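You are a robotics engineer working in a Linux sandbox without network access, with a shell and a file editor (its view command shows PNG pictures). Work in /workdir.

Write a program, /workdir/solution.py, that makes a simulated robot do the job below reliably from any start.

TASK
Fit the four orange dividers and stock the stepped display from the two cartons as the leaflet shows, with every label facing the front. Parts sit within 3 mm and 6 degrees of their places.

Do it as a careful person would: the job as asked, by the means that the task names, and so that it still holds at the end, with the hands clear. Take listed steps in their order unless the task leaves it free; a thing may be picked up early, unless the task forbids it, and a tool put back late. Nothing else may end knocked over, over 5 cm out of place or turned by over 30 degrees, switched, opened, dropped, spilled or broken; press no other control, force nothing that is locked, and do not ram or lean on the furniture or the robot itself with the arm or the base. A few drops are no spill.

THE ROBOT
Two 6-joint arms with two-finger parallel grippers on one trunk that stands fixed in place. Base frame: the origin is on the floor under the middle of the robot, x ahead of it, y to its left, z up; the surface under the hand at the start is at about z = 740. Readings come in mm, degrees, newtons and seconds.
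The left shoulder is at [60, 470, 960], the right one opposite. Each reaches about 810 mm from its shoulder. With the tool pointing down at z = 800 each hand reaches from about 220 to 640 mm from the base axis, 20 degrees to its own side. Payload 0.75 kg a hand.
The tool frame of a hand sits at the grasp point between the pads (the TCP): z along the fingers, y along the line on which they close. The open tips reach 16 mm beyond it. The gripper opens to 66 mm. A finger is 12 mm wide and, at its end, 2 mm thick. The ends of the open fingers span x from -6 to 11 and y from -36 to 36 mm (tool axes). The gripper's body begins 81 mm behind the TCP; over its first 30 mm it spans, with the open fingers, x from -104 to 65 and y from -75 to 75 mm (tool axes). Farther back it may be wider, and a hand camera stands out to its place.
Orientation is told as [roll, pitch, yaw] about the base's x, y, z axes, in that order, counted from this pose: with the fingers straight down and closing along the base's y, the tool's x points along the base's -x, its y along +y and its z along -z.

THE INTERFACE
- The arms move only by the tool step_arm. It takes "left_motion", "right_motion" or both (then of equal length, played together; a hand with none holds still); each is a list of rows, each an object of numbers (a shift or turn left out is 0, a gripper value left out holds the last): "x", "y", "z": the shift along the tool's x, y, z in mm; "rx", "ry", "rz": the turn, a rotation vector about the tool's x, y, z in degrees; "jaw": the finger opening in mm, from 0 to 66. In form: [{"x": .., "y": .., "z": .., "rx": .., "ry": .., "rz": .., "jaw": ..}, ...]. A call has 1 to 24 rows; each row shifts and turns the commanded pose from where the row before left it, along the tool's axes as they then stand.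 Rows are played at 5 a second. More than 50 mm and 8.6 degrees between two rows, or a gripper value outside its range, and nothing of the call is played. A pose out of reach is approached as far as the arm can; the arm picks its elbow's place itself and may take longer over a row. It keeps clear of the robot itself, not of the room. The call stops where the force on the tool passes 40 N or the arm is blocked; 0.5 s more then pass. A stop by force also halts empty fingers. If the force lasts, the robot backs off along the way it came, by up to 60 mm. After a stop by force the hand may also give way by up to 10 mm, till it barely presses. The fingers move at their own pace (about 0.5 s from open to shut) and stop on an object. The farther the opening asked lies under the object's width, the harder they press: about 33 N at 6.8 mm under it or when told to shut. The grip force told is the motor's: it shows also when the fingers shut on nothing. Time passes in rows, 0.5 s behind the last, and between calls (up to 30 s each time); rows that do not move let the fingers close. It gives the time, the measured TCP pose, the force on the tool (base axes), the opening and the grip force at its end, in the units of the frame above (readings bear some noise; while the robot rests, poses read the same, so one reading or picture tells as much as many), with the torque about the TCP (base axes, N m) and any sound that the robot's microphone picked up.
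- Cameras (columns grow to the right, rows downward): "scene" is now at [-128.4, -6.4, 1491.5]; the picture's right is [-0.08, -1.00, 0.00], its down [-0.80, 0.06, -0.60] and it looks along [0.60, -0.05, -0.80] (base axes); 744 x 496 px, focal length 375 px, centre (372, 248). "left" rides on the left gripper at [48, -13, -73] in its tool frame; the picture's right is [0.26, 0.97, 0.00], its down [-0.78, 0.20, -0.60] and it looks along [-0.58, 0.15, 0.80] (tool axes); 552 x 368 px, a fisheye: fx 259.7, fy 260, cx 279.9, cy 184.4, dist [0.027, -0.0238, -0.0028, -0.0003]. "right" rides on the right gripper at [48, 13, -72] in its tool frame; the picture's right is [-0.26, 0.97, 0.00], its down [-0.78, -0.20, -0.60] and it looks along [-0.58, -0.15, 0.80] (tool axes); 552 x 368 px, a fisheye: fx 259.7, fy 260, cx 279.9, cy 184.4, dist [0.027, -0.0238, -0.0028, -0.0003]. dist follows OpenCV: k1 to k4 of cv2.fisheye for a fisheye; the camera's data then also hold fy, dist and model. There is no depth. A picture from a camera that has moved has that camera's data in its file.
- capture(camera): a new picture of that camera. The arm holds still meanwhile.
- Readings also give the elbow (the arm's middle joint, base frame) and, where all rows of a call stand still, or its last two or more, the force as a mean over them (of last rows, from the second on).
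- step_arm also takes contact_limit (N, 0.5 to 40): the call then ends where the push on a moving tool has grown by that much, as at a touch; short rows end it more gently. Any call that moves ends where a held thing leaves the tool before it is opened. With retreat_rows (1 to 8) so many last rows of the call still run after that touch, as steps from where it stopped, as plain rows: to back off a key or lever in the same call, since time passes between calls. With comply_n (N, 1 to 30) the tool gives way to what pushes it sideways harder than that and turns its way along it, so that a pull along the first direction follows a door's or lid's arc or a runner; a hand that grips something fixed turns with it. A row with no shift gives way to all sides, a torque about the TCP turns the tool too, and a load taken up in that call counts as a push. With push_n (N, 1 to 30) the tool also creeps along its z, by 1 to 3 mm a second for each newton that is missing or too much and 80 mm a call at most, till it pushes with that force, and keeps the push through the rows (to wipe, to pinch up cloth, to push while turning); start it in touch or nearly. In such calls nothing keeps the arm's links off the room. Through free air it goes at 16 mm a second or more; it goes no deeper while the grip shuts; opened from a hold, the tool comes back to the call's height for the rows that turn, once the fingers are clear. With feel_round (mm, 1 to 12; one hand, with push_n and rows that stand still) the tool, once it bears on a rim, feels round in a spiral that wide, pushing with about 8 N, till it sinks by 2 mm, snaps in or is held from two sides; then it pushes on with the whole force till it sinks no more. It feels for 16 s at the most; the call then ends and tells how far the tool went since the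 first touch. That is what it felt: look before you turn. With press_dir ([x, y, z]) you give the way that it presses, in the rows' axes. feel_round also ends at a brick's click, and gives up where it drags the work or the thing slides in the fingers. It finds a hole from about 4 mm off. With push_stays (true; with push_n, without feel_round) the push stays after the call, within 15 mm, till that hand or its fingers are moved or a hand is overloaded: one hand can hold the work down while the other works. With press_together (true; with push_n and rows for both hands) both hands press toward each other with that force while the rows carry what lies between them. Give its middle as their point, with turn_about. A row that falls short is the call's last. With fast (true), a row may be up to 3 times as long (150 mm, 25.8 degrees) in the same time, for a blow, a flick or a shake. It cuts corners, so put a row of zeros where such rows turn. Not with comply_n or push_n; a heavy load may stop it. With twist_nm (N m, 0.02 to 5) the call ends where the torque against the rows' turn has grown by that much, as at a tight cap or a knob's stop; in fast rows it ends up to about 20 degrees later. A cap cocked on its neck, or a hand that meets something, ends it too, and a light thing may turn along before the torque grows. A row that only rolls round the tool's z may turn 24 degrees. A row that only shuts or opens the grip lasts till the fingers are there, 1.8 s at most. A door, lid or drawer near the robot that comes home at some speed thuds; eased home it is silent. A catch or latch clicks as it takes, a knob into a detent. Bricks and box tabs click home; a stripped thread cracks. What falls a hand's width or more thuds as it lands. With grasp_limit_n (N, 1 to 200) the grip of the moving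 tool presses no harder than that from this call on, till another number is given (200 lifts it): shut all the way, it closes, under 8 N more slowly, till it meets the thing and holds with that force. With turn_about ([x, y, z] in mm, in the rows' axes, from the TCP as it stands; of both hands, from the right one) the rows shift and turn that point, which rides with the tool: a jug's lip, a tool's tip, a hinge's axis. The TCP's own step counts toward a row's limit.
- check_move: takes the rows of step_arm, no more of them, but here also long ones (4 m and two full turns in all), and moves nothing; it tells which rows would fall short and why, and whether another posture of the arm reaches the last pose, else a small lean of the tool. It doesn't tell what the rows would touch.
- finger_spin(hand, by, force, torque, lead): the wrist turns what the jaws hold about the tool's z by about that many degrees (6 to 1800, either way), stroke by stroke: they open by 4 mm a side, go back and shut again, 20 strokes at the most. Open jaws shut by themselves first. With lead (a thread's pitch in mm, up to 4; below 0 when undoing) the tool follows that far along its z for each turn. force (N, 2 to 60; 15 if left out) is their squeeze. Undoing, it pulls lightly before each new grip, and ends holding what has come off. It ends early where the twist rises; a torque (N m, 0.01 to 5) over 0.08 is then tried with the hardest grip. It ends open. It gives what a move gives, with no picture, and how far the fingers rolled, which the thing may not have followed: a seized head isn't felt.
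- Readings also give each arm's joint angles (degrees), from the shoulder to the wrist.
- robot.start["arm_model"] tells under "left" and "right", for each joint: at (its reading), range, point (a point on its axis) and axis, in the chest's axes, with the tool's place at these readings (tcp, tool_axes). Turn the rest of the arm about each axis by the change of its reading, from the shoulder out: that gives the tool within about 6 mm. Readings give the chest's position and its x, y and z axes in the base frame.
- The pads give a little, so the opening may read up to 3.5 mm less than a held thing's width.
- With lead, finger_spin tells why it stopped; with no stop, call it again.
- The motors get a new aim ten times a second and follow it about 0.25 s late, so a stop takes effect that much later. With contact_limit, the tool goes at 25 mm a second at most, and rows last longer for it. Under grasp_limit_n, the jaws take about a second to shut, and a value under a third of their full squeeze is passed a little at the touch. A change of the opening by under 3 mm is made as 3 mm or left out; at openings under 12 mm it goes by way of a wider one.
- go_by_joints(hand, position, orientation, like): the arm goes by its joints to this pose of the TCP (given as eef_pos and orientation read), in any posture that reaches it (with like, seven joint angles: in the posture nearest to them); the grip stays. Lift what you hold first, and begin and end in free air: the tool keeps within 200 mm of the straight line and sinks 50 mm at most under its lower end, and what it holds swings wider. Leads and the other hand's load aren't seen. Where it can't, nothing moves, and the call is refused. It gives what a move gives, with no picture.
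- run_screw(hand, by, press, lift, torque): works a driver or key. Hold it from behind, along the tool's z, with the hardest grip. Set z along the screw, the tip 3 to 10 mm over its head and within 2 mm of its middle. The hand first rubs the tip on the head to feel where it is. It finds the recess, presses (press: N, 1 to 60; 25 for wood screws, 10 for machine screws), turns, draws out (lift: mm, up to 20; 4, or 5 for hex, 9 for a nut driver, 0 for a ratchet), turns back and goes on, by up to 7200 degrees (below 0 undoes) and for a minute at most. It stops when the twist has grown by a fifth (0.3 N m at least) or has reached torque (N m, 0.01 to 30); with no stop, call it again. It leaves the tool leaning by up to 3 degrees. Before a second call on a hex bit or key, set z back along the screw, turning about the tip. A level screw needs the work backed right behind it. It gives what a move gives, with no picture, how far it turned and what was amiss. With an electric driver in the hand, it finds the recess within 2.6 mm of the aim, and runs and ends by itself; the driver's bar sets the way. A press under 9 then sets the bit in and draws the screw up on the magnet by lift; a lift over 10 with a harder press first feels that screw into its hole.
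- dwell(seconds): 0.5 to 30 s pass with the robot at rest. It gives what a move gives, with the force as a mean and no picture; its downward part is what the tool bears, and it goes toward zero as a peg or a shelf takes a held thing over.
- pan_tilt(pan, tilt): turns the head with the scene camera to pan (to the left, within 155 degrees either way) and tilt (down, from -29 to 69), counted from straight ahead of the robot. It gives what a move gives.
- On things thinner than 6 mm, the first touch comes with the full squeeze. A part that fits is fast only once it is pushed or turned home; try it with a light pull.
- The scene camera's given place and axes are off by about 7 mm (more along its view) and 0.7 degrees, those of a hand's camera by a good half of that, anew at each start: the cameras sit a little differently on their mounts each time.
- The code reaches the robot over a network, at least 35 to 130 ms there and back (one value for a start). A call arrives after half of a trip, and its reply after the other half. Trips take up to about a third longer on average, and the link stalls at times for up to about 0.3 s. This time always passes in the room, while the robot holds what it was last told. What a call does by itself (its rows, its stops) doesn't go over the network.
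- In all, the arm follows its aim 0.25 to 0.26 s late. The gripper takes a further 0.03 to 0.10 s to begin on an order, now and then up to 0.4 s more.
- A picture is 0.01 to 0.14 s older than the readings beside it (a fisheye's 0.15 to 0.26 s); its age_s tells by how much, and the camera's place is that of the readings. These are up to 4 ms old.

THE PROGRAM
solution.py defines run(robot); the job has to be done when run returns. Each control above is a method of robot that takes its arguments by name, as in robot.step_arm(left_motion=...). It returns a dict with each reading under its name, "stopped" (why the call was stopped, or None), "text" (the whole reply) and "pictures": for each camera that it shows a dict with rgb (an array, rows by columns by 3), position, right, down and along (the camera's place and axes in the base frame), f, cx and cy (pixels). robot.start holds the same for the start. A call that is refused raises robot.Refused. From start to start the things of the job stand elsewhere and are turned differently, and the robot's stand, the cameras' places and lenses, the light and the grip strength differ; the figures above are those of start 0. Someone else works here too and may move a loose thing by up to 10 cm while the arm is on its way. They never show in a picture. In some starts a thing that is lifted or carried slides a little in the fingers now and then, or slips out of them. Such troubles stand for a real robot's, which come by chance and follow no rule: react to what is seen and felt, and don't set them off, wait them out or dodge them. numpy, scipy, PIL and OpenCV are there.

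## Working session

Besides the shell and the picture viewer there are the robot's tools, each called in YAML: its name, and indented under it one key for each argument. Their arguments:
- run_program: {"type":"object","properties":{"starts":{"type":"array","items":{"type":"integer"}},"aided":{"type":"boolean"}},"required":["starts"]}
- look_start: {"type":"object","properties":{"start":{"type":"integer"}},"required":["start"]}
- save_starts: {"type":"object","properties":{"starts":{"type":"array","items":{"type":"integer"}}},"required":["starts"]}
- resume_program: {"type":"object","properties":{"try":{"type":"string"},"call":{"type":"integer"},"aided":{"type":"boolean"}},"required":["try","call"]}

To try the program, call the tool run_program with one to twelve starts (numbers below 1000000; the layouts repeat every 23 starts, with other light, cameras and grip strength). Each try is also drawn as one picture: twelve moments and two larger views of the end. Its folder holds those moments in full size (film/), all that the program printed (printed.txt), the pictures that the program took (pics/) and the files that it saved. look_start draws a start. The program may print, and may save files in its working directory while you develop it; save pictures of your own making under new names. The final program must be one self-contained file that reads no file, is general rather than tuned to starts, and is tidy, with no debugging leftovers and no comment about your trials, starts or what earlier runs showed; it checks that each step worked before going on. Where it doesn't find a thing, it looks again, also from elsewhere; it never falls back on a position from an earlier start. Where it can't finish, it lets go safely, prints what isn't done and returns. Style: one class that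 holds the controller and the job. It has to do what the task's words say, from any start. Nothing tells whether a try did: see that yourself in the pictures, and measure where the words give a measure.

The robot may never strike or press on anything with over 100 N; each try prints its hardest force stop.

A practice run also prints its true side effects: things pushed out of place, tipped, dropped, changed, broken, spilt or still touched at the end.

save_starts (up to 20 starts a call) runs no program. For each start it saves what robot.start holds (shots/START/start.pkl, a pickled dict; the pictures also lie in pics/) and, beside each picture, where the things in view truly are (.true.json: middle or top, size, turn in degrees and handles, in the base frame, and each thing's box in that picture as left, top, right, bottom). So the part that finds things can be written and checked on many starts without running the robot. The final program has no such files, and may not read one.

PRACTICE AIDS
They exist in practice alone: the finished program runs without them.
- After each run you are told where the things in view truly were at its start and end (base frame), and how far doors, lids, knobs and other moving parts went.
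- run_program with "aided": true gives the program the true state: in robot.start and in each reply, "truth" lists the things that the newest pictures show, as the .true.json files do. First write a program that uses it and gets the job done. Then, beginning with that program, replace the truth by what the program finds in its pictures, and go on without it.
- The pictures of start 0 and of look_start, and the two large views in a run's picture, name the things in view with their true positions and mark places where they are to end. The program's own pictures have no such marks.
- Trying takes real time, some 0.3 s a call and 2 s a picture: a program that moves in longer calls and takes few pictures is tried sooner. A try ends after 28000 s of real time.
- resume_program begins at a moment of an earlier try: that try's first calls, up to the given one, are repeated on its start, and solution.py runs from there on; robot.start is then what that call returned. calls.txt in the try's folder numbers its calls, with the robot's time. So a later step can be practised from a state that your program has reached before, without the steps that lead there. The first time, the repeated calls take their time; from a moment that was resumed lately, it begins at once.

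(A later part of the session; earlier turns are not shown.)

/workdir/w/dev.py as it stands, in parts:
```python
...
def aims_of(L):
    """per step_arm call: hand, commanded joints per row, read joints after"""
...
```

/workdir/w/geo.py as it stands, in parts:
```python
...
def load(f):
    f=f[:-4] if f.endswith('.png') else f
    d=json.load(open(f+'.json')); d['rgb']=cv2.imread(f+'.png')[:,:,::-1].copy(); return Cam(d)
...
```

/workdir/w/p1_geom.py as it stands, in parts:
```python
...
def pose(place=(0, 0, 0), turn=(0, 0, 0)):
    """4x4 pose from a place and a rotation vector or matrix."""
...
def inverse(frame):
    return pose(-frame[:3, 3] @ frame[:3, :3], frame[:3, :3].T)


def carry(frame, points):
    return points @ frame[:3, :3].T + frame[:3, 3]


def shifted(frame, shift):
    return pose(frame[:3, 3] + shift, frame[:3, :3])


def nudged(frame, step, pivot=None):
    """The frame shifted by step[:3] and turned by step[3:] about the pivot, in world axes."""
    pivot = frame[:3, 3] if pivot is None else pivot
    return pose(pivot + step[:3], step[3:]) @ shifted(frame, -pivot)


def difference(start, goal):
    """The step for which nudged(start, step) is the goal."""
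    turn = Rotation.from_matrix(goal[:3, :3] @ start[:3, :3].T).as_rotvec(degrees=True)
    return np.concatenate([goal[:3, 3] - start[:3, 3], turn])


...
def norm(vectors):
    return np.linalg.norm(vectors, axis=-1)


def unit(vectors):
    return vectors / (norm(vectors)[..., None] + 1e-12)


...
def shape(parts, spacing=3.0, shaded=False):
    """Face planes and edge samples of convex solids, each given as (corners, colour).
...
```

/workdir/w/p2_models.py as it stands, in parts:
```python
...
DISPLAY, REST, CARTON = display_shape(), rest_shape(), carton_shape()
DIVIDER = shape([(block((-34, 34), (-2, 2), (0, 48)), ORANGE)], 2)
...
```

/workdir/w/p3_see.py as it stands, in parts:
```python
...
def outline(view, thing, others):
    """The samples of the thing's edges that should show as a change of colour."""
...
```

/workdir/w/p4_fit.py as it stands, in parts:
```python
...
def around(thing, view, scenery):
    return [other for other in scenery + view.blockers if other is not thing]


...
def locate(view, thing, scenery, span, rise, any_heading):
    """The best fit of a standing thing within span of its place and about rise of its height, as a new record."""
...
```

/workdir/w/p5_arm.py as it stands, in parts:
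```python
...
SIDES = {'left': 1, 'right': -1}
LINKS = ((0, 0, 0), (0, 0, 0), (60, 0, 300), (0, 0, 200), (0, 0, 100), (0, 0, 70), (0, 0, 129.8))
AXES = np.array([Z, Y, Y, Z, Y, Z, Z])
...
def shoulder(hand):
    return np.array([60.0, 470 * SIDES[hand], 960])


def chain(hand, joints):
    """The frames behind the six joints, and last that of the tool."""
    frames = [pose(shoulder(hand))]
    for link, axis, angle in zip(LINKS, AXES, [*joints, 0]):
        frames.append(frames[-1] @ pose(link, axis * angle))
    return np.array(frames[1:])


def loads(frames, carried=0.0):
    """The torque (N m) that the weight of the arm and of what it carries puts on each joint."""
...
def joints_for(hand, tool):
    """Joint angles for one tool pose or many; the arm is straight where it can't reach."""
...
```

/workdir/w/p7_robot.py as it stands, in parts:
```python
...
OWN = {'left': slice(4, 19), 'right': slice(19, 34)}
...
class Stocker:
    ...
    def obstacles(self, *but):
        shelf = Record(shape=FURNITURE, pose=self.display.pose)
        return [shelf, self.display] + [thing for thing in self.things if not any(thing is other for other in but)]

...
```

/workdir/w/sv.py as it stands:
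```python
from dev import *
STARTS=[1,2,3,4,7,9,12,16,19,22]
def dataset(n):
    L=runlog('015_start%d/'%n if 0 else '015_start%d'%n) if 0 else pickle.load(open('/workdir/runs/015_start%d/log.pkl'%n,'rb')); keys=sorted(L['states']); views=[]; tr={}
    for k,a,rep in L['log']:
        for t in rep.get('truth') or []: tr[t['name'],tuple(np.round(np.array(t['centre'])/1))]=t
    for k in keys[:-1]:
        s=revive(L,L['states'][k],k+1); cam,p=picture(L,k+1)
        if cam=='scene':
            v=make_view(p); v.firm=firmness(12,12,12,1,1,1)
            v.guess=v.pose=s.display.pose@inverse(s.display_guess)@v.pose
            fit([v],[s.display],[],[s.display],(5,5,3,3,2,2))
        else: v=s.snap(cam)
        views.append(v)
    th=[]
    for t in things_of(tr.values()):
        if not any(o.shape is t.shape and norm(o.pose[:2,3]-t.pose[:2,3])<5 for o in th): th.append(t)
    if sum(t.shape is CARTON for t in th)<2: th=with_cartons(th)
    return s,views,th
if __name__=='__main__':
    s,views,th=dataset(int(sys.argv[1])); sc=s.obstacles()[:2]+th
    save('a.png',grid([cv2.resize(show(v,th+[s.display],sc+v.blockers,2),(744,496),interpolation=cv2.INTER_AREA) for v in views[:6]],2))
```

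```bash
cd /workdir/w; export OMP_NUM_THREADS=1 OPENBLAS_NUM_THREADS=1; cat > t.py <<'E'
from sv import *
P={**pickle.load(open('svtruea.pkl','rb')),**pickle.load(open('svtrueb.pkl','rb'))}
out={}
for n in eval(sys.argv[1]):
    s,views,th=dataset(n); L=pickle.load(open('/workdir/runs/015_start%d/log.pkl'%n,'rb'))
    T0=[t.pose for t in th]; obs=[]
    for t,p in zip(th,P[n]): t.pose=p
    D=s.display.pose[:3,3]
    for t,p in zip(th,T0):
        if norm(t.pose[:3,3]-p[:3,3])<1e-6: t.pose=shifted(p,[D[0]-(562.6 if n==2 else 512.6),D[1]-round(D[1]/50)*50,D[2]-740])
    sc=s.obstacles()[:2]+th
    for i,v in enumerate(views[1:]):
        for k,t in enumerate(th):
            if t.shape in(CARTON,REST,DIVIDER): continue
            m=outline(v,t,around(t,v,sc))
            if len(m.index)<20 or m.length.sum()<150: continue
            f=locate(v,t,sc,8,2,False)
            if f.match>.4:
                mid=carry(f.pose,t.shape.middle); obs.append(dict(hand='left' if i<4 else 'right',view=i,read=v.read,cam=carry(inverse(v.pose),mid),true=carry(T0[k],t.shape.middle),name=t.shape.name))
    aims=aims_of(L)
    out[n]=dict(obs=obs,s=[dict(hand=x.hand,read=x.read,camera=x.camera,weight=x.weight) for x in s.sightings],mount={h:s.arms[h].mount for h in SIDES},guess=s.display_guess,errors=s.errors,
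       aims=[(a.hand,a.cmd,a.read) for a in aims])
pickle.dump(out,open('cal%s.pkl'%sys.argv[2],'wb'))
E
python3 t.py "[1,2,3,4,7]" a > o.txt 2>&1 & python3 t.py "[9,12,16,19,22]" b > o1.txt 2>&1; wait; cat o.txt o1.txt
cat > km.py <<'E'
from dev import *
C={**pickle.load(open('cala.pkl','rb')),**pickle.load(open('calb.pkl','rb'))}
# param groups per arm
G=dict(off=[1,1,1,2.5,2.5,2.5],flex=[.1,.2,.4],cam=[4,4,4,.4,.4,.4],base=[2,2,2],btilt=[.5,.5],link=[2,2,2],lat=[1.5]*6,tilt=[.4]*8,flex2=[.5,.5,.5],gain=[.01]*6,back=[.2]*6,tback=[.2]*6,f=[.005])
def toolm(h,read,p,way):
    q=joints_for(h,read); tq=loads(chain(h,q)); g=lambda k,n:p.get(k,np.zeros(n))
    fl=g('flex',3); f2=g('flex2',3)
    q=q+g('off',6)+tq*[0,fl[0],fl[1],fl[2]+f2[0],fl[2]+f2[1],f2[2]]+g('gain',6)*(q-[0,35,70,0,60,0])+g('back',6)*way+g('tback',6)*np.tanh(tq/.05)*[0,0,0,1,1,1]
    bt=g('btilt',2); T=pose(shoulder(h)+g('base',3),(bt[0],bt[1],0)); lk=g('link',3); la=g('lat',6); ti=g('tilt',8)
    dl=[(0,0,0),(la[0],0,0),(0,la[1],lk[0]),(la[2],0,lk[1]),(la[3],0,0),(la[4],la[5],lk[2]),(0,0,0)]
    dt=[(0,0,0),(ti[0],0,0),(ti[1],0,ti[2]),(ti[3],0,0),(ti[4],0,0),(ti[5],0,0),(ti[6],ti[7],0)]
    for l,d,t,ax,a in zip(LINKS,dl,dt,AXES,[*q,0]): T=T@pose(np.add(l,d),t)@pose(turn=ax*a)
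    return T
def way_of(c,h,read):
    q=joints_for(h,read)
    for hh,cmd,r in c['aims']:
        if hh==h and np.abs(r-q).max()<1e-6 and len(cmd)>6: return np.tanh((cmd[-1]-cmd[-7])/.5)
    return np.zeros(6)
def solve(n,groups,scale=1,useobs=False,pic=None):
    c=C[n]; sd=[15,15,2,1.5]; sl={}
    for h in SIDES:
        for g in groups: sl[h,g]=slice(len(sd),len(sd)+len(G[g])); sd+=G[g]
    sd=np.array(sd); S=c['s']; 
    for x in S+c['obs']:
        if 'way' not in x and x['read'] is not None: x['way']=way_of(c,x['hand'],x['read'])
    R=[np.linalg.cholesky((x['weight']+x['weight'].T)/2+1e-9*np.eye(6)).T for x in S]
    def parts(e,hands=SIDES):
        p={h:{g:e[sl[h,g]] for g in groups} for h in SIDES}; D=nudged(c['guess'],np.r_[e[:3],0,0,e[3]]); r=[];o=[]
        M={h:nudged(c['mount'][h],p[h]['cam']) for h in SIDES}
        for x,w in zip(S,R):
            h=x['hand']
            if x['read'] is None: r.append(w@difference(M[h],x['camera']))
            else: r.append(w@difference(toolm(h,x['read'],p[h],x['way'])@M[h],D@pose(x['camera'][:3,3]*scale,x['camera'][:3,:3])))
        cache={}
        for x in c['obs']:
            h=x['hand']
            if x['view'] not in cache: cache[x['view']]=toolm(h,x['read'],p[h],x['way'])@M[h]
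            d=carry(cache[x['view']],x['cam'])-x['true']; ray=unit(x['true']-cache[x['view']][:3,3]); o.append(d-ray*(d@ray))
        return np.array(r),np.array(o),D
    def F(e):
        r,o,D=parts(e); return np.r_[r.ravel(),e/sd,(o.ravel()/1.0 if useobs else [])]
    e=np.zeros(len(sd)); e[:4]=c['errors'][:4]
    for h in SIDES: own=c['errors'][OWN[h]]; e[sl[h,'off']]=own[:6]; e[sl[h,'flex']]=own[6:9]; e[sl[h,'cam']]=own[9:]
    f=F(e); J=np.array([(F(e+np.eye(len(e))[k]*sd[k]*.01)-f)/(sd[k]*.01) for k in range(len(e))]).T
    for _ in range(3): e=e-np.linalg.lstsq(J,F(e),rcond=None)[0]
    r,o,D=parts(e); fing=np.array([x['read'] is None for x in S])
    return dict(chi=(r[~fing]**2).sum(),fing=(r[fing]**2).sum(),prior=((e/sd)**2).sum(),obs=np.sqrt((o**2).sum(1).mean()),D=D[:3,3],e=e,sl=sl,o=o)
def test(groups,scale=1,useobs=False,starts=(1,2,3,7,9,12)):
    R=[solve(n,['off','flex','cam']+groups,scale,useobs) for n in starts]
    print(groups,scale,useobs,*['%s %.1f'%(k,np.mean([r[k] for r in R])) for k in('chi','fing','prior','obs')],'Dx',np.array([r['D'][0] for r in R]).round(1),flush=True); return R
if __name__=='__main__':
    for a in eval(sys.argv[1]): test(*a)
E
python3 km.py "[([],1),([],.99),([],.98),([],1.01),(['base'],1),(['btilt'],1),(['link'],1)]" > o.txt 2>&1 & python3 km.py "[([g],1) for g in ('lat','tilt','flex2','gain','back','tback')]" > o1.txt 2>&1; wait; cat o.txt o1.txt
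```

```text
[] 1 False chi 129.9 fing 28.4 prior 18.6 obs 6.1 Dx [516.3 562.7 517.1 512.8 518.2 523.1]
[] 0.99 False chi 108.2 fing 11.4 prior 19.0 obs 5.8 Dx [515.1 561.5 515.4 511.6 516.9 521.7]
[] 0.98 False chi 195.6 fing 10.9 prior 25.1 obs 5.8 Dx [513.9 560.3 513.7 510.3 515.7 520.3]
[] 1.01 False chi 260.7 fing 61.9 prior 24.1 obs 6.6 Dx [517.5 563.9 518.8 514.  519.4 524.5]
['base'] 1 False chi 108.1 fing 28.1 prior 20.3 obs 5.6 Dx [516.5 564.3 517.6 512.6 518.1 523.5]
['btilt'] 1 False chi 90.5 fing 24.9 prior 19.4 obs 5.9 Dx [516.3 562.7 516.6 512.8 518.  523. ]
['link'] 1 False chi 78.2 fing 15.4 prior 22.5 obs 7.3 Dx [518.4 568.1 520.  513.6 519.4 526. ]
['lat'] 1 False chi 69.0 fing 15.0 prior 27.5 obs 6.0 Dx [516.9 563.9 517.4 512.7 518.1 524. ]
['tilt'] 1 False chi 101.0 fing 25.1 prior 20.9 obs 6.0 Dx [516.6 561.5 516.3 513.6 518.2 523.1]
['flex2'] 1 False chi 129.6 fing 27.9 prior 18.0 obs 6.0 Dx [516.4 562.6 517.1 512.9 518.3 523. ]
['gain'] 1 False chi 84.0 fing 13.9 prior 25.0 obs 6.3 Dx [516.6 564.3 518.  512.5 518.3 523.8]
['back'] 1 False chi 106.7 fing 19.7 prior 18.2 obs 6.1 Dx [516.  562.7 516.9 512.5 517.8 522.9]
['tback'] 1 False chi 123.5 fing 26.7 prior 18.8 obs 6.1 Dx [516.  562.4 516.8 512.6 517.8 522.7]
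```

```bash
cd /workdir; ls w; wc -l w/p*.py; cat w/mk.sh
```

```text
a.png
armfit.py
b.png
ba2.pkl
ba4a.pkl
ba4b.pkl
ba4g1.6.pkl
ba4g2.2.pkl
base.py
cal.pkl
cala.pkl
calb.pkl
dba.py
dba2.py
dba3.py
dev.py
disp3.py
disp4.py
dry.py
e1.py
e2.py
e3.py
e4.py
e5.py
e6.py
e7.py
e8.py
fing.pkl
fing.py
fing2.py
geo.py
kin.py
km.py
l1.png
lay.pkl
lay.py
leaf.py
leaf2.py
lv096.png
lv101.png
lv105.png
m0.png
m12.png
m16.png
m4.png
m8.png
mask_left.npy
mask_right.npy
mk.sh
mo.py
mont.py
o.txt
o1.txt
p.png
p1_geom.py
p2_models.py
p2_sheet.py
p2_tail.py
p3_see.py
p4_fit.py
p5_arm.py
p6_plan.py
p7_robot.py
p8_job.py
plot.py
poses005.pkl
prod.pkl
prod.py
rec.py
recal.pkl
recal.py
rel.py
res.py
see.py
sfm.py
sub.py
sv.py
svtruea.pkl
svtrueb.pkl
t.py
t2.py
tex.py
tr.py
zoom.py
  170 w/p1_geom.py
   93 w/p2_models.py
   38 w/p2_sheet.py
   14 w/p2_tail.py
  151 w/p3_see.py
  187 w/p4_fit.py
  106 w/p5_arm.py
   46 w/p6_plan.py
  267 w/p7_robot.py
  296 w/p8_job.py
   13 w/plot.py
   82 w/prod.py
 1463 total
#!/bin/bash
# usage: mk.sh tail.py  -> ../solution.py
cd /workdir/w; cat p[1-8]_*.py "$@" > ../solution.py; python3 -m py_compile ../solution.py && wc -l ../solution.py
```

```bash
cd /workdir/w; cat p1_geom.py p2_models.py p2_tail.py; head -c 1500 p2_sheet.py
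```

```text
import base64

import cv2
import numpy as np
from scipy.optimize import linear_sum_assignment
from scipy.sparse.csgraph import dijkstra
from scipy.spatial import ConvexHull
from scipy.spatial.transform import Rotation


class Record:
    """A bundle of named values."""

    def __init__(self, **values):
        vars(self).update(values)


# ------------------------------------------------------------------ poses (mm, degrees)

X, Y, Z = np.eye(3)


def pose(place=(0, 0, 0), turn=(0, 0, 0)):
    """4x4 pose from a place and a rotation vector or matrix."""
    turn = np.asarray(turn, float)
    out = np.eye(4)
    out[:3, :3] = turn if turn.ndim == 2 else cv2.Rodrigues(np.radians(turn))[0]
    out[:3, 3] = place
    return out


def inverse(frame):
    return pose(-frame[:3, 3] @ frame[:3, :3], frame[:3, :3].T)


def carry(frame, points):
    return points @ frame[:3, :3].T + frame[:3, 3]


def shifted(frame, shift):
    return pose(frame[:3, 3] + shift, frame[:3, :3])


def nudged(frame, step, pivot=None):
    """The frame shifted by step[:3] and turned by step[3:] about the pivot, in world axes."""
    pivot = frame[:3, 3] if pivot is None else pivot
    return pose(pivot + step[:3], step[3:]) @ shifted(frame, -pivot)


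def difference(start, goal):
    """The step for which nudged(start, step) is the goal."""
    turn = Rotation.from_matrix(goal[:3, :3] @ start[:3, :3].T).as_rotvec(degrees=True)
    return np.concatenate([goal[:3, 3] - start[:3, 3], turn])


def between(start, goal, share):
    return nudged(start, difference(start, goal) * share)


def heading(frame):
    return np.degrees(np.arctan2(frame[1, 0], frame[0, 0]))


def lean(frame):
    return np.degrees(np.arccos(np.clip(frame[2, 2], -1, 1)))


def wrapped(angle, period=360):
    return (angle + period / 2) % period - period / 2


def norm(vectors):
    return np.linalg.norm(vectors, axis=-1)


def unit(vectors):
    return vectors / (norm(vectors)[..., None] + 1e-12)


# ------------------------------------------------------------------ shapes made of convex solids


def block(xs, ys, zs):
    return np.array([(x, y, z) for x in xs for y in ys for z in zs], float)


def ring(angles, deep, wide, squareness=2.0):
    """Points of an oval; angle 0 is its front, on the -x side."""
    c, s = np.cos(np.radians(angles)), np.sin(np.radians(angles))
    radius = (np.abs(c / deep) ** squareness + np.abs(s / wide) ** squareness) ** (-1 / squareness)
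    return np.stack([-c * radius, -s * radius], -1)


def drum(*levels):
    """Corners of a round solid; each level is its height and the arguments of ring."""
    angles = np.arange(5, 360, 10)
    return np.vstack([np.c_[ring(angles, *size), np.full(len(angles), z)] for z, *size in levels])


def shape(parts, spacing=3.0, shaded=False):
    """Face planes and edge samples of convex solids, each given as (corners, colour).

    The outline of a shaded shape may look lighter or darker than what is behind it.
    """
    planes, samples = [], []
    for index, (corners, _) in enumerate(parts):
        hull = ConvexHull(corners)
        faces = hull.equations
        planes.append(faces[np.unique(faces.round(3) + 0.0, axis=0, return_index=True)[1]])
        for face, (triangle, neighbours) in enumerate(zip(hull.simplices, hull.neighbors)):
            for opposite, other in enumerate(neighbours):
                a, b = corners[np.delete(triangle, opposite)]
                count = round(norm(b - a) / spacing + 0.3)
                if other > face and count and faces[face, :3] @ faces[other, :3] < 0.9995:
                    rest = np.r_[(b - a) / count, faces[face, :3], faces[other, :3], index]
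                    points = a + np.outer((np.arange(count) + 0.5) / count, b - a)
                    samples.append(np.c_[points, np.tile(rest, (count, 1))])
    samples = np.vstack(samples)
    corners = np.vstack([part[0] for part in parts])
    low, high = corners.min(0), corners.max(0)
    return Record(parts=parts, planes=np.vstack(planes).astype(np.float32),
                  firsts=np.cumsum([0] + [len(p) for p in planes[:-1]]),
                  colours=np.array([part[1] for part in parts], float),
                  edge=samples[:, :3], along=samples[:, 3:6], sides=samples[:, 6:12].reshape(-1, 2, 3),
                  owner=samples[:, 12].astype(int), corners=corners, low=low, high=high,
                  middle=(low + high) / 2, radius=norm(corners - (low + high) / 2).max(), shaded=shaded, labels=[])


def cast(origin, rays, things):
    """For each ray the distance to the first hit, the thing, its solid and its colour."""
    depth = np.full(len(rays), np.inf)
    which, solid = np.full((2, len(rays)), -1)
    colour = np.tile(WALL, (len(rays), 1))
    for index, thing in enumerate(things):
        form = thing.shape
        start, ways = carry(inverse(thing.pose), origin), rays @ thing.pose[:3, :3]
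        ends = (np.array([form.low, form.high])[:, None] - start) / np.where(ways == 0, 1e-9, ways)
        near = np.flatnonzero(np.maximum(ends.min(0).max(1), 0) < ends.max(0).min(1) + 1)
        if not len(near):
            continue
        slope = ways[near].astype(np.float32) @ form.planes[:, :3].T
        slope[slope == 0] = 1e-9
        reach = -(form.planes @ np.r_[start, 1]).astype(np.float32) / slope
        enter = np.maximum.reduceat(np.where(slope < 0, reach, -np.inf), form.firsts, axis=1)
        leave = np.minimum.reduceat(np.where(slope > 0, reach, np.inf), form.firsts, axis=1)
        enter[(enter > leave) | (enter <= 0)] = np.inf
        first, distance = enter.argmin(1), enter.min(1)
        closer = distance < depth[near]
        hit = near[closer]
        depth[hit], which[hit], solid[hit] = distance[closer], index, first[closer]
        colour[hit] = form.colours[first[closer]]
    return depth, which, solid, colour


def gaps(points, things, far=40.0):
    """How far each point is from the nearest of the things, up to far; negative inside."""
    gap = np.full(len(points), far)
    low, high = points.min(0) - far, points.max(0) + far
    for thing in things:
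        form = thing.shape
        middle = carry(thing.pose, form.middle)
        if norm(middle - np.clip(middle, low, high)) > form.radius:
            continue
        local = (points - thing.pose[:3, 3]) @ thing.pose[:3, :3]
        outside = np.maximum(np.maximum(form.low - local, local - form.high), 0)
        near = np.flatnonzero(np.einsum('nk,nk->n', outside, outside) < far ** 2)
        if len(near):
            height = local[near].astype(np.float32) @ form.planes[:, :3].T + form.planes[:, 3]
            gap[near] = np.minimum(gap[near], np.maximum.reduceat(height, form.firsts, axis=1).min(1))
    return gap


# ------------------------------------------------------------------ what the things look like

TABLE = 740.0
LENS_RADIUS, GAMMA = 272, 2.4
WHITE, WALL, WOOD, BLACK = (1, 1, 1), (0.82, 0.82, 0.78), (0.75, 0.62, 0.47), (0.17, 0.17, 0.17)
TEAL, YELLOW, SLATE = (0.22, 0.47, 0.52), (0.98, 0.92, 0.5), (0.42, 0.46, 0.5)
ORANGE, CARD, PALE = (0.85, 0.3, 0.15), (0.62, 0.46, 0.3), (0.93, 0.91, 0.9)
SAGE, BLUE, MINT, PLUM = (0.5, 0.63, 0.38), (0.4, 0.7, 0.95), (0.85, 0.92, 0.6), (0.45, 0.3, 0.48)

# Display frame: the middle of its front bottom edge, x into its depth, y to the left.
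FRONT, BACK = (49.0, 10.9), (137.0, 44.9)
SLOTS, SLOT_DEPTH = (32.0, -127.2), 12.5


def display_shape():
    inner = (-214.3, 214.3)
    parts = [(block(xs, inner, (0, top)), WHITE) for xs, top in (
        ((0, 9.4), 24.6), ((9.4, 88.2), FRONT[1]), ((88.2, 97.7), 58.6),
        ((97.7, 176.3), BACK[1]), ((176.3, 186), 118.9))]
    for ys in ((214.3, 223.9), (-223.9, -214.3)):
        parts += [(block((0, 88.2), ys, (0, 38.8)), WHITE), (block((88.2, 186), ys, (0, 73)), WHITE)]
    for x, low, high, inset in ((0, -0.8, 24.6, 2.6), (88.2, 45.3, 58.6, 0.9), (176.3, 78.1, 118.9, 0)):
        parts.append((block((x - 0.05, x), inner, (low, high)), TEAL))
        for y in (124.3, -47.1, -171.6) if inset else ():
            parts.append((block((x - 0.1, x - 0.05), (y - 19.2, y + 19.2), (low + inset, high - inset)), YELLOW))
    for y in SLOTS:
        for (x, floor), top in ((FRONT, 24.2), (BACK, 58.5)):
            parts.append((block((x - 38.9, x + 38.9), (y - 6.5, y + 6.5), (floor, top)), SLATE))
            parts.append((block((x - 36, x + 36), (y - 3.9, y + 3.9), (top, top + 0.03)), BLACK))
    return shape(parts, 4)


def finger_shape(side):
    tip = np.array([(6.1, 0, 17.2), (-3.9, 0, 17.3), (5.6, 2, 18.2), (-6, 2, 17), (13, 7, -35), (16.2, 24.2, -33.6),
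                    (-29.4, 7.1, -54), (-30, 26, -53), (1.6, 7.1, -53.2)])
    root = np.array([(x, y, z) for y in (8.1, 26.3) for x, z in (
        (12, -33), (20.6, -39.5), (24.5, -44.5), (25, -49.8), (16, -60), (12.5, -79.4), (-30, -80), (-33.8, -56.6))])
    return shape([(tip * [1, side, 1], BLACK), (root * [1, side, 1], BLACK)], 2)


def rest_shape():
    return shape([(block((-40, 40), (-95, 95), (0, 4)), CARD)]
                 + [(block((-38, 38), (y - 6, y + 6), (4, 24)), CARD) for y in (-75, -25, 25, 75)], 4)


def carton_shape():
    xs, ys = (-135, 135), (-100, 100)
    return shape([(block(xs, ys, (0, 4)), CARD)]
                 + [(block(wall, ys, (0, 35)), CARD) for wall in ((-135, -131), (131, 135))]
                 + [(block(xs, wall, (0, 35)), CARD) for wall in ((-100, -96), (96, 100))], 5)


DISPLAY, REST, CARTON = display_shape(), rest_shape(), carton_shape()
DIVIDER = shape([(block((-34, 34), (-2, 2), (0, 48)), ORANGE)], 2)
FURNITURE = shape([(block((-320, 430), (-750, 750), (-30, 0)), WOOD), (block((245, 420), (-305, 305), (130, 155)), WHITE),
                   (block((270, 420), (-230, 230), (155, 500)), WHITE)], 100)
# The room that the robot keeps for its own base.
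BASE = Record(shape=shape([(block((-300, 210), (-700, 700), (700, 828)), BLACK)], 200), pose=pose())
TALC = shape([(drum((3, 20, 34, 3.1), (6, 23.9, 35, 3.1), (125.3, 23.9, 35, 3.1), (140.2, 15.5, 22.9, 2.7)), PALE),
              (drum((140.2, 20, 20), (146.3, 20, 20)), SAGE), (drum((146.3, 22.1, 22.1), (166.6, 22.1, 22.1)), SAGE)], 2.5, True)
CAN = shape([(drum((2, 24.4, 24.4), (127.7, 24.4, 24.4)), BLACK)], 2.5, True)
GEL = shape([(drum((3, 25.9, 25.9), (91.9, 25.9, 25.9), (115.5, 12.7, 12.7)), BLUE),
             (drum((115.5, 12, 12), (119.3, 12, 12)), PALE), (drum((119.3, 14.9, 14.9), (136.1, 14.9, 14.9)), PALE)], 2.5, True)
TUB = shape([(drum((3, 25.6, 25.6), (6, 27.7, 27.7), (54.5, 27.7, 27.7), (68.2, 22.1, 22.1)), PALE),
             (drum((68.2, 23, 23), (73.9, 23, 23)), PALE), (drum((73.9, 25.5, 25.5), (85.5, 25.5, 25.5)), PALE)], 2.5, True)
GLUE = shape([(drum((2.2, 15, 19.2), (5, 16.2, 21.6), (64, 16.2, 21.6), (75.2, 8.9, 8.9)), PALE),
              (drum((75.2, 9.7, 9.7), (91.1, 9.7, 9.7)), PALE),
              (drum((91.1, 7.9, 7.9), (96.5, 6.5, 6.5), (108.9, 2.3, 2.3)), PALE)], 2.5, True)
BOX = shape([(block(xs, (-72.8, 72.8), zs), colour) for xs, zs, colour in (
    ((-19.9, 19.9), (0, 4.3), PLUM), ((-19.9, 19.9), (4.3, 34), MINT), ((-19.9, -15.4), (34, 34.03), PLUM))], 2.5, True)
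FINGERS = {side: finger_shape(side) for side in (1, -1)}
MOUNTS = {'left': pose((48, -13, -71.7), (-31.2, -24.02, 72.44)),
          'right': pose((48, 13, -71.7), (-25.76, -33.46, 100.77))}


def wrapper(size, angles, heights):
    """The points of a label that is wrapped round an oval, about one to the millimetre."""
    count = round(np.radians(angles[1] - angles[0]) * (size[0] + size[1]) / 2)
    line = ring(np.linspace(*angles, count), *size)
    return np.array([np.c_[line, np.full(count, z)] for z in range(heights[1], heights[0], -1)])


def panel(corner, down, rows):
    """The points of a flat label as wide as the toothpaste box."""
    return corner - Y * np.arange(142)[:, None] + down * np.arange(rows)[:, None, None]


LABEL_POINTS = ((TALC, wrapper((23.9, 35, 3.1), (-58, 58), (6, 120))), (CAN, wrapper((24.4, 24.4), (-75, 55), (7, 83))),
                (GEL, wrapper((25.9, 25.9), (-95, 95), (6, 76))), (TUB, wrapper((27.7, 27.7), (-85, 150), (8, 56))),
                (GLUE, wrapper((16.2, 21.6), (-80, 80), (6, 52))),
                (BOX, panel((18.5, 70.5, 34), -X, 38)), (BOX, panel((-19.9, 70.5, 32.5), -Z, 30)))


def attach_labels():
    sheet = cv2.imdecode(np.frombuffer(base64.b64decode(LABEL_SHEET), np.uint8), cv2.IMREAD_GRAYSCALE)
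    for form, points in LABEL_POINTS:
        rows, columns = points.shape[:2]
        normals = unit(np.cross(np.gradient(points, axis=0), np.gradient(points, axis=1)))
        form.labels.append(Record(points=points, normals=normals, ink=sheet[:rows, :columns] / 255))
        if form is CAN:
            form.labels.append(Record(points=points * [-1, -1, 1], normals=normals * [-1, -1, 1], ink=form.labels[0].ink))
        sheet = sheet[rows:]


attach_labels()
# The labels one below the other, a pixel to each of their points, as a WebP picture.
LABEL_SHEET = """
UklGRpYMAABXRUJQVlA4IIoMAAAwVgCdASqQAKYBPsFYpkynpSQiqhQLSPAYCWludGBoeRom2aSErujj6V0TnesA409rkNmqjfUQi3G4j5o5XlBUpwPQZE/+
djLTTp91i38w8yYPDFOnH9TqgIWk//tUAiOrPlcnxk5gIWgkkC3GbGGopBxnvBJeVShk+4sfDFSJ39prBbcFIoI6uC/TmFFq8UGg0r0W6AdHdE2ftT/74opO
IYFO9WPx2Fq5U1OvbvOntyGa7qjfoT2580QtC2wywDxDdJpUkFhRGOdxAbxyQc64FW5RJINtxRFmkyWrKFhS2U5GCRcxmaAc0Re5ZLsowr7Im5DxKAuhQYzy
1EODC3cxrEkRrVmmA05Aj8ekQqelepMZaqRHLnZCYtnub991FH6TekhqSn6XYguof3ZjGR2YJ1r3zgu6ms9q5EC1feuw5fVY9+VhKGct7DpG+IOiXMknjRfp
TERFrtmdDdLnDQI75OTOb+tpNEu5cEsDQHUBUe+5c28wpyIO+9Ten3XZOnjdCknH46tQ7yFPufxT5jqhhdrCv1FIt9QAuS16fOj0Zon58860bQ8mhopsid3z
+kt2Yc2HV8mE2Tin6Eh45mhJavMtWtc/bOSdtr/aVdgX2SDEXfADkguvk3xvyG0PMR7UTv7Xv7p7lItKiQLi3cHl+bYFRgbElgZeN8kZ7I9qjLnMajHsEi1J
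mxJGeJ7RwTUZx+5N6LavOSAbAzHbXXhhnihkdM59d3XRL7ZkS3FZVNgM4xh04PcMjajLHN73nJSLq9DS2+WmZukMEViJ1IJOMtmSOX9VwuzBhh4id2Z8qT7W
7F3OI31Pl1TRabXTprZ8R6Yz5Rch978XDsm/X/1ZmZGgknej3PO4V62NTd+qcXuQAsPxEDom8/CzvzVye3VBSshAfPTrs5beEF1QPLoT2gy3M/cfvuVcwADz
AdaZJsZdsKbli2eQZDHod1kHgv5EvEv7X6LfKOc7XimhhygcAQCSrRirrdjvDFeh4evHlYYvndewtFC+hMq/70Tl31W6CUSTArxbIE5Kav12DzJGt/Gr++k2
CbSPJKQ7C774OphOevdrMm4a7A/E9wvIoqguVOTvWQTbFrbEs2YlurdYC7Jg636y1Ng47+ZQfdrM+QS9LE6rMRYMisHBNOlBv/rzF1cGsI8Un2DXJ0K07kCq
ujAHZ2U666OfmrH5ctTEPy6ZI6sHrxuB+GYDfXIfFZcZ6eW8QtAqcJeyOVfF3vup8k/shybgX6TafTNhZA8SM+E7rJV/q5YfYHXQ6Hjr1tJYwvhHkt8pv13+
Mvu+dJZzniRyL1R1kluXf/RADcRhRPBj/55GhV1nvxU1yzjKlR1APNFGcN38ggebW
```

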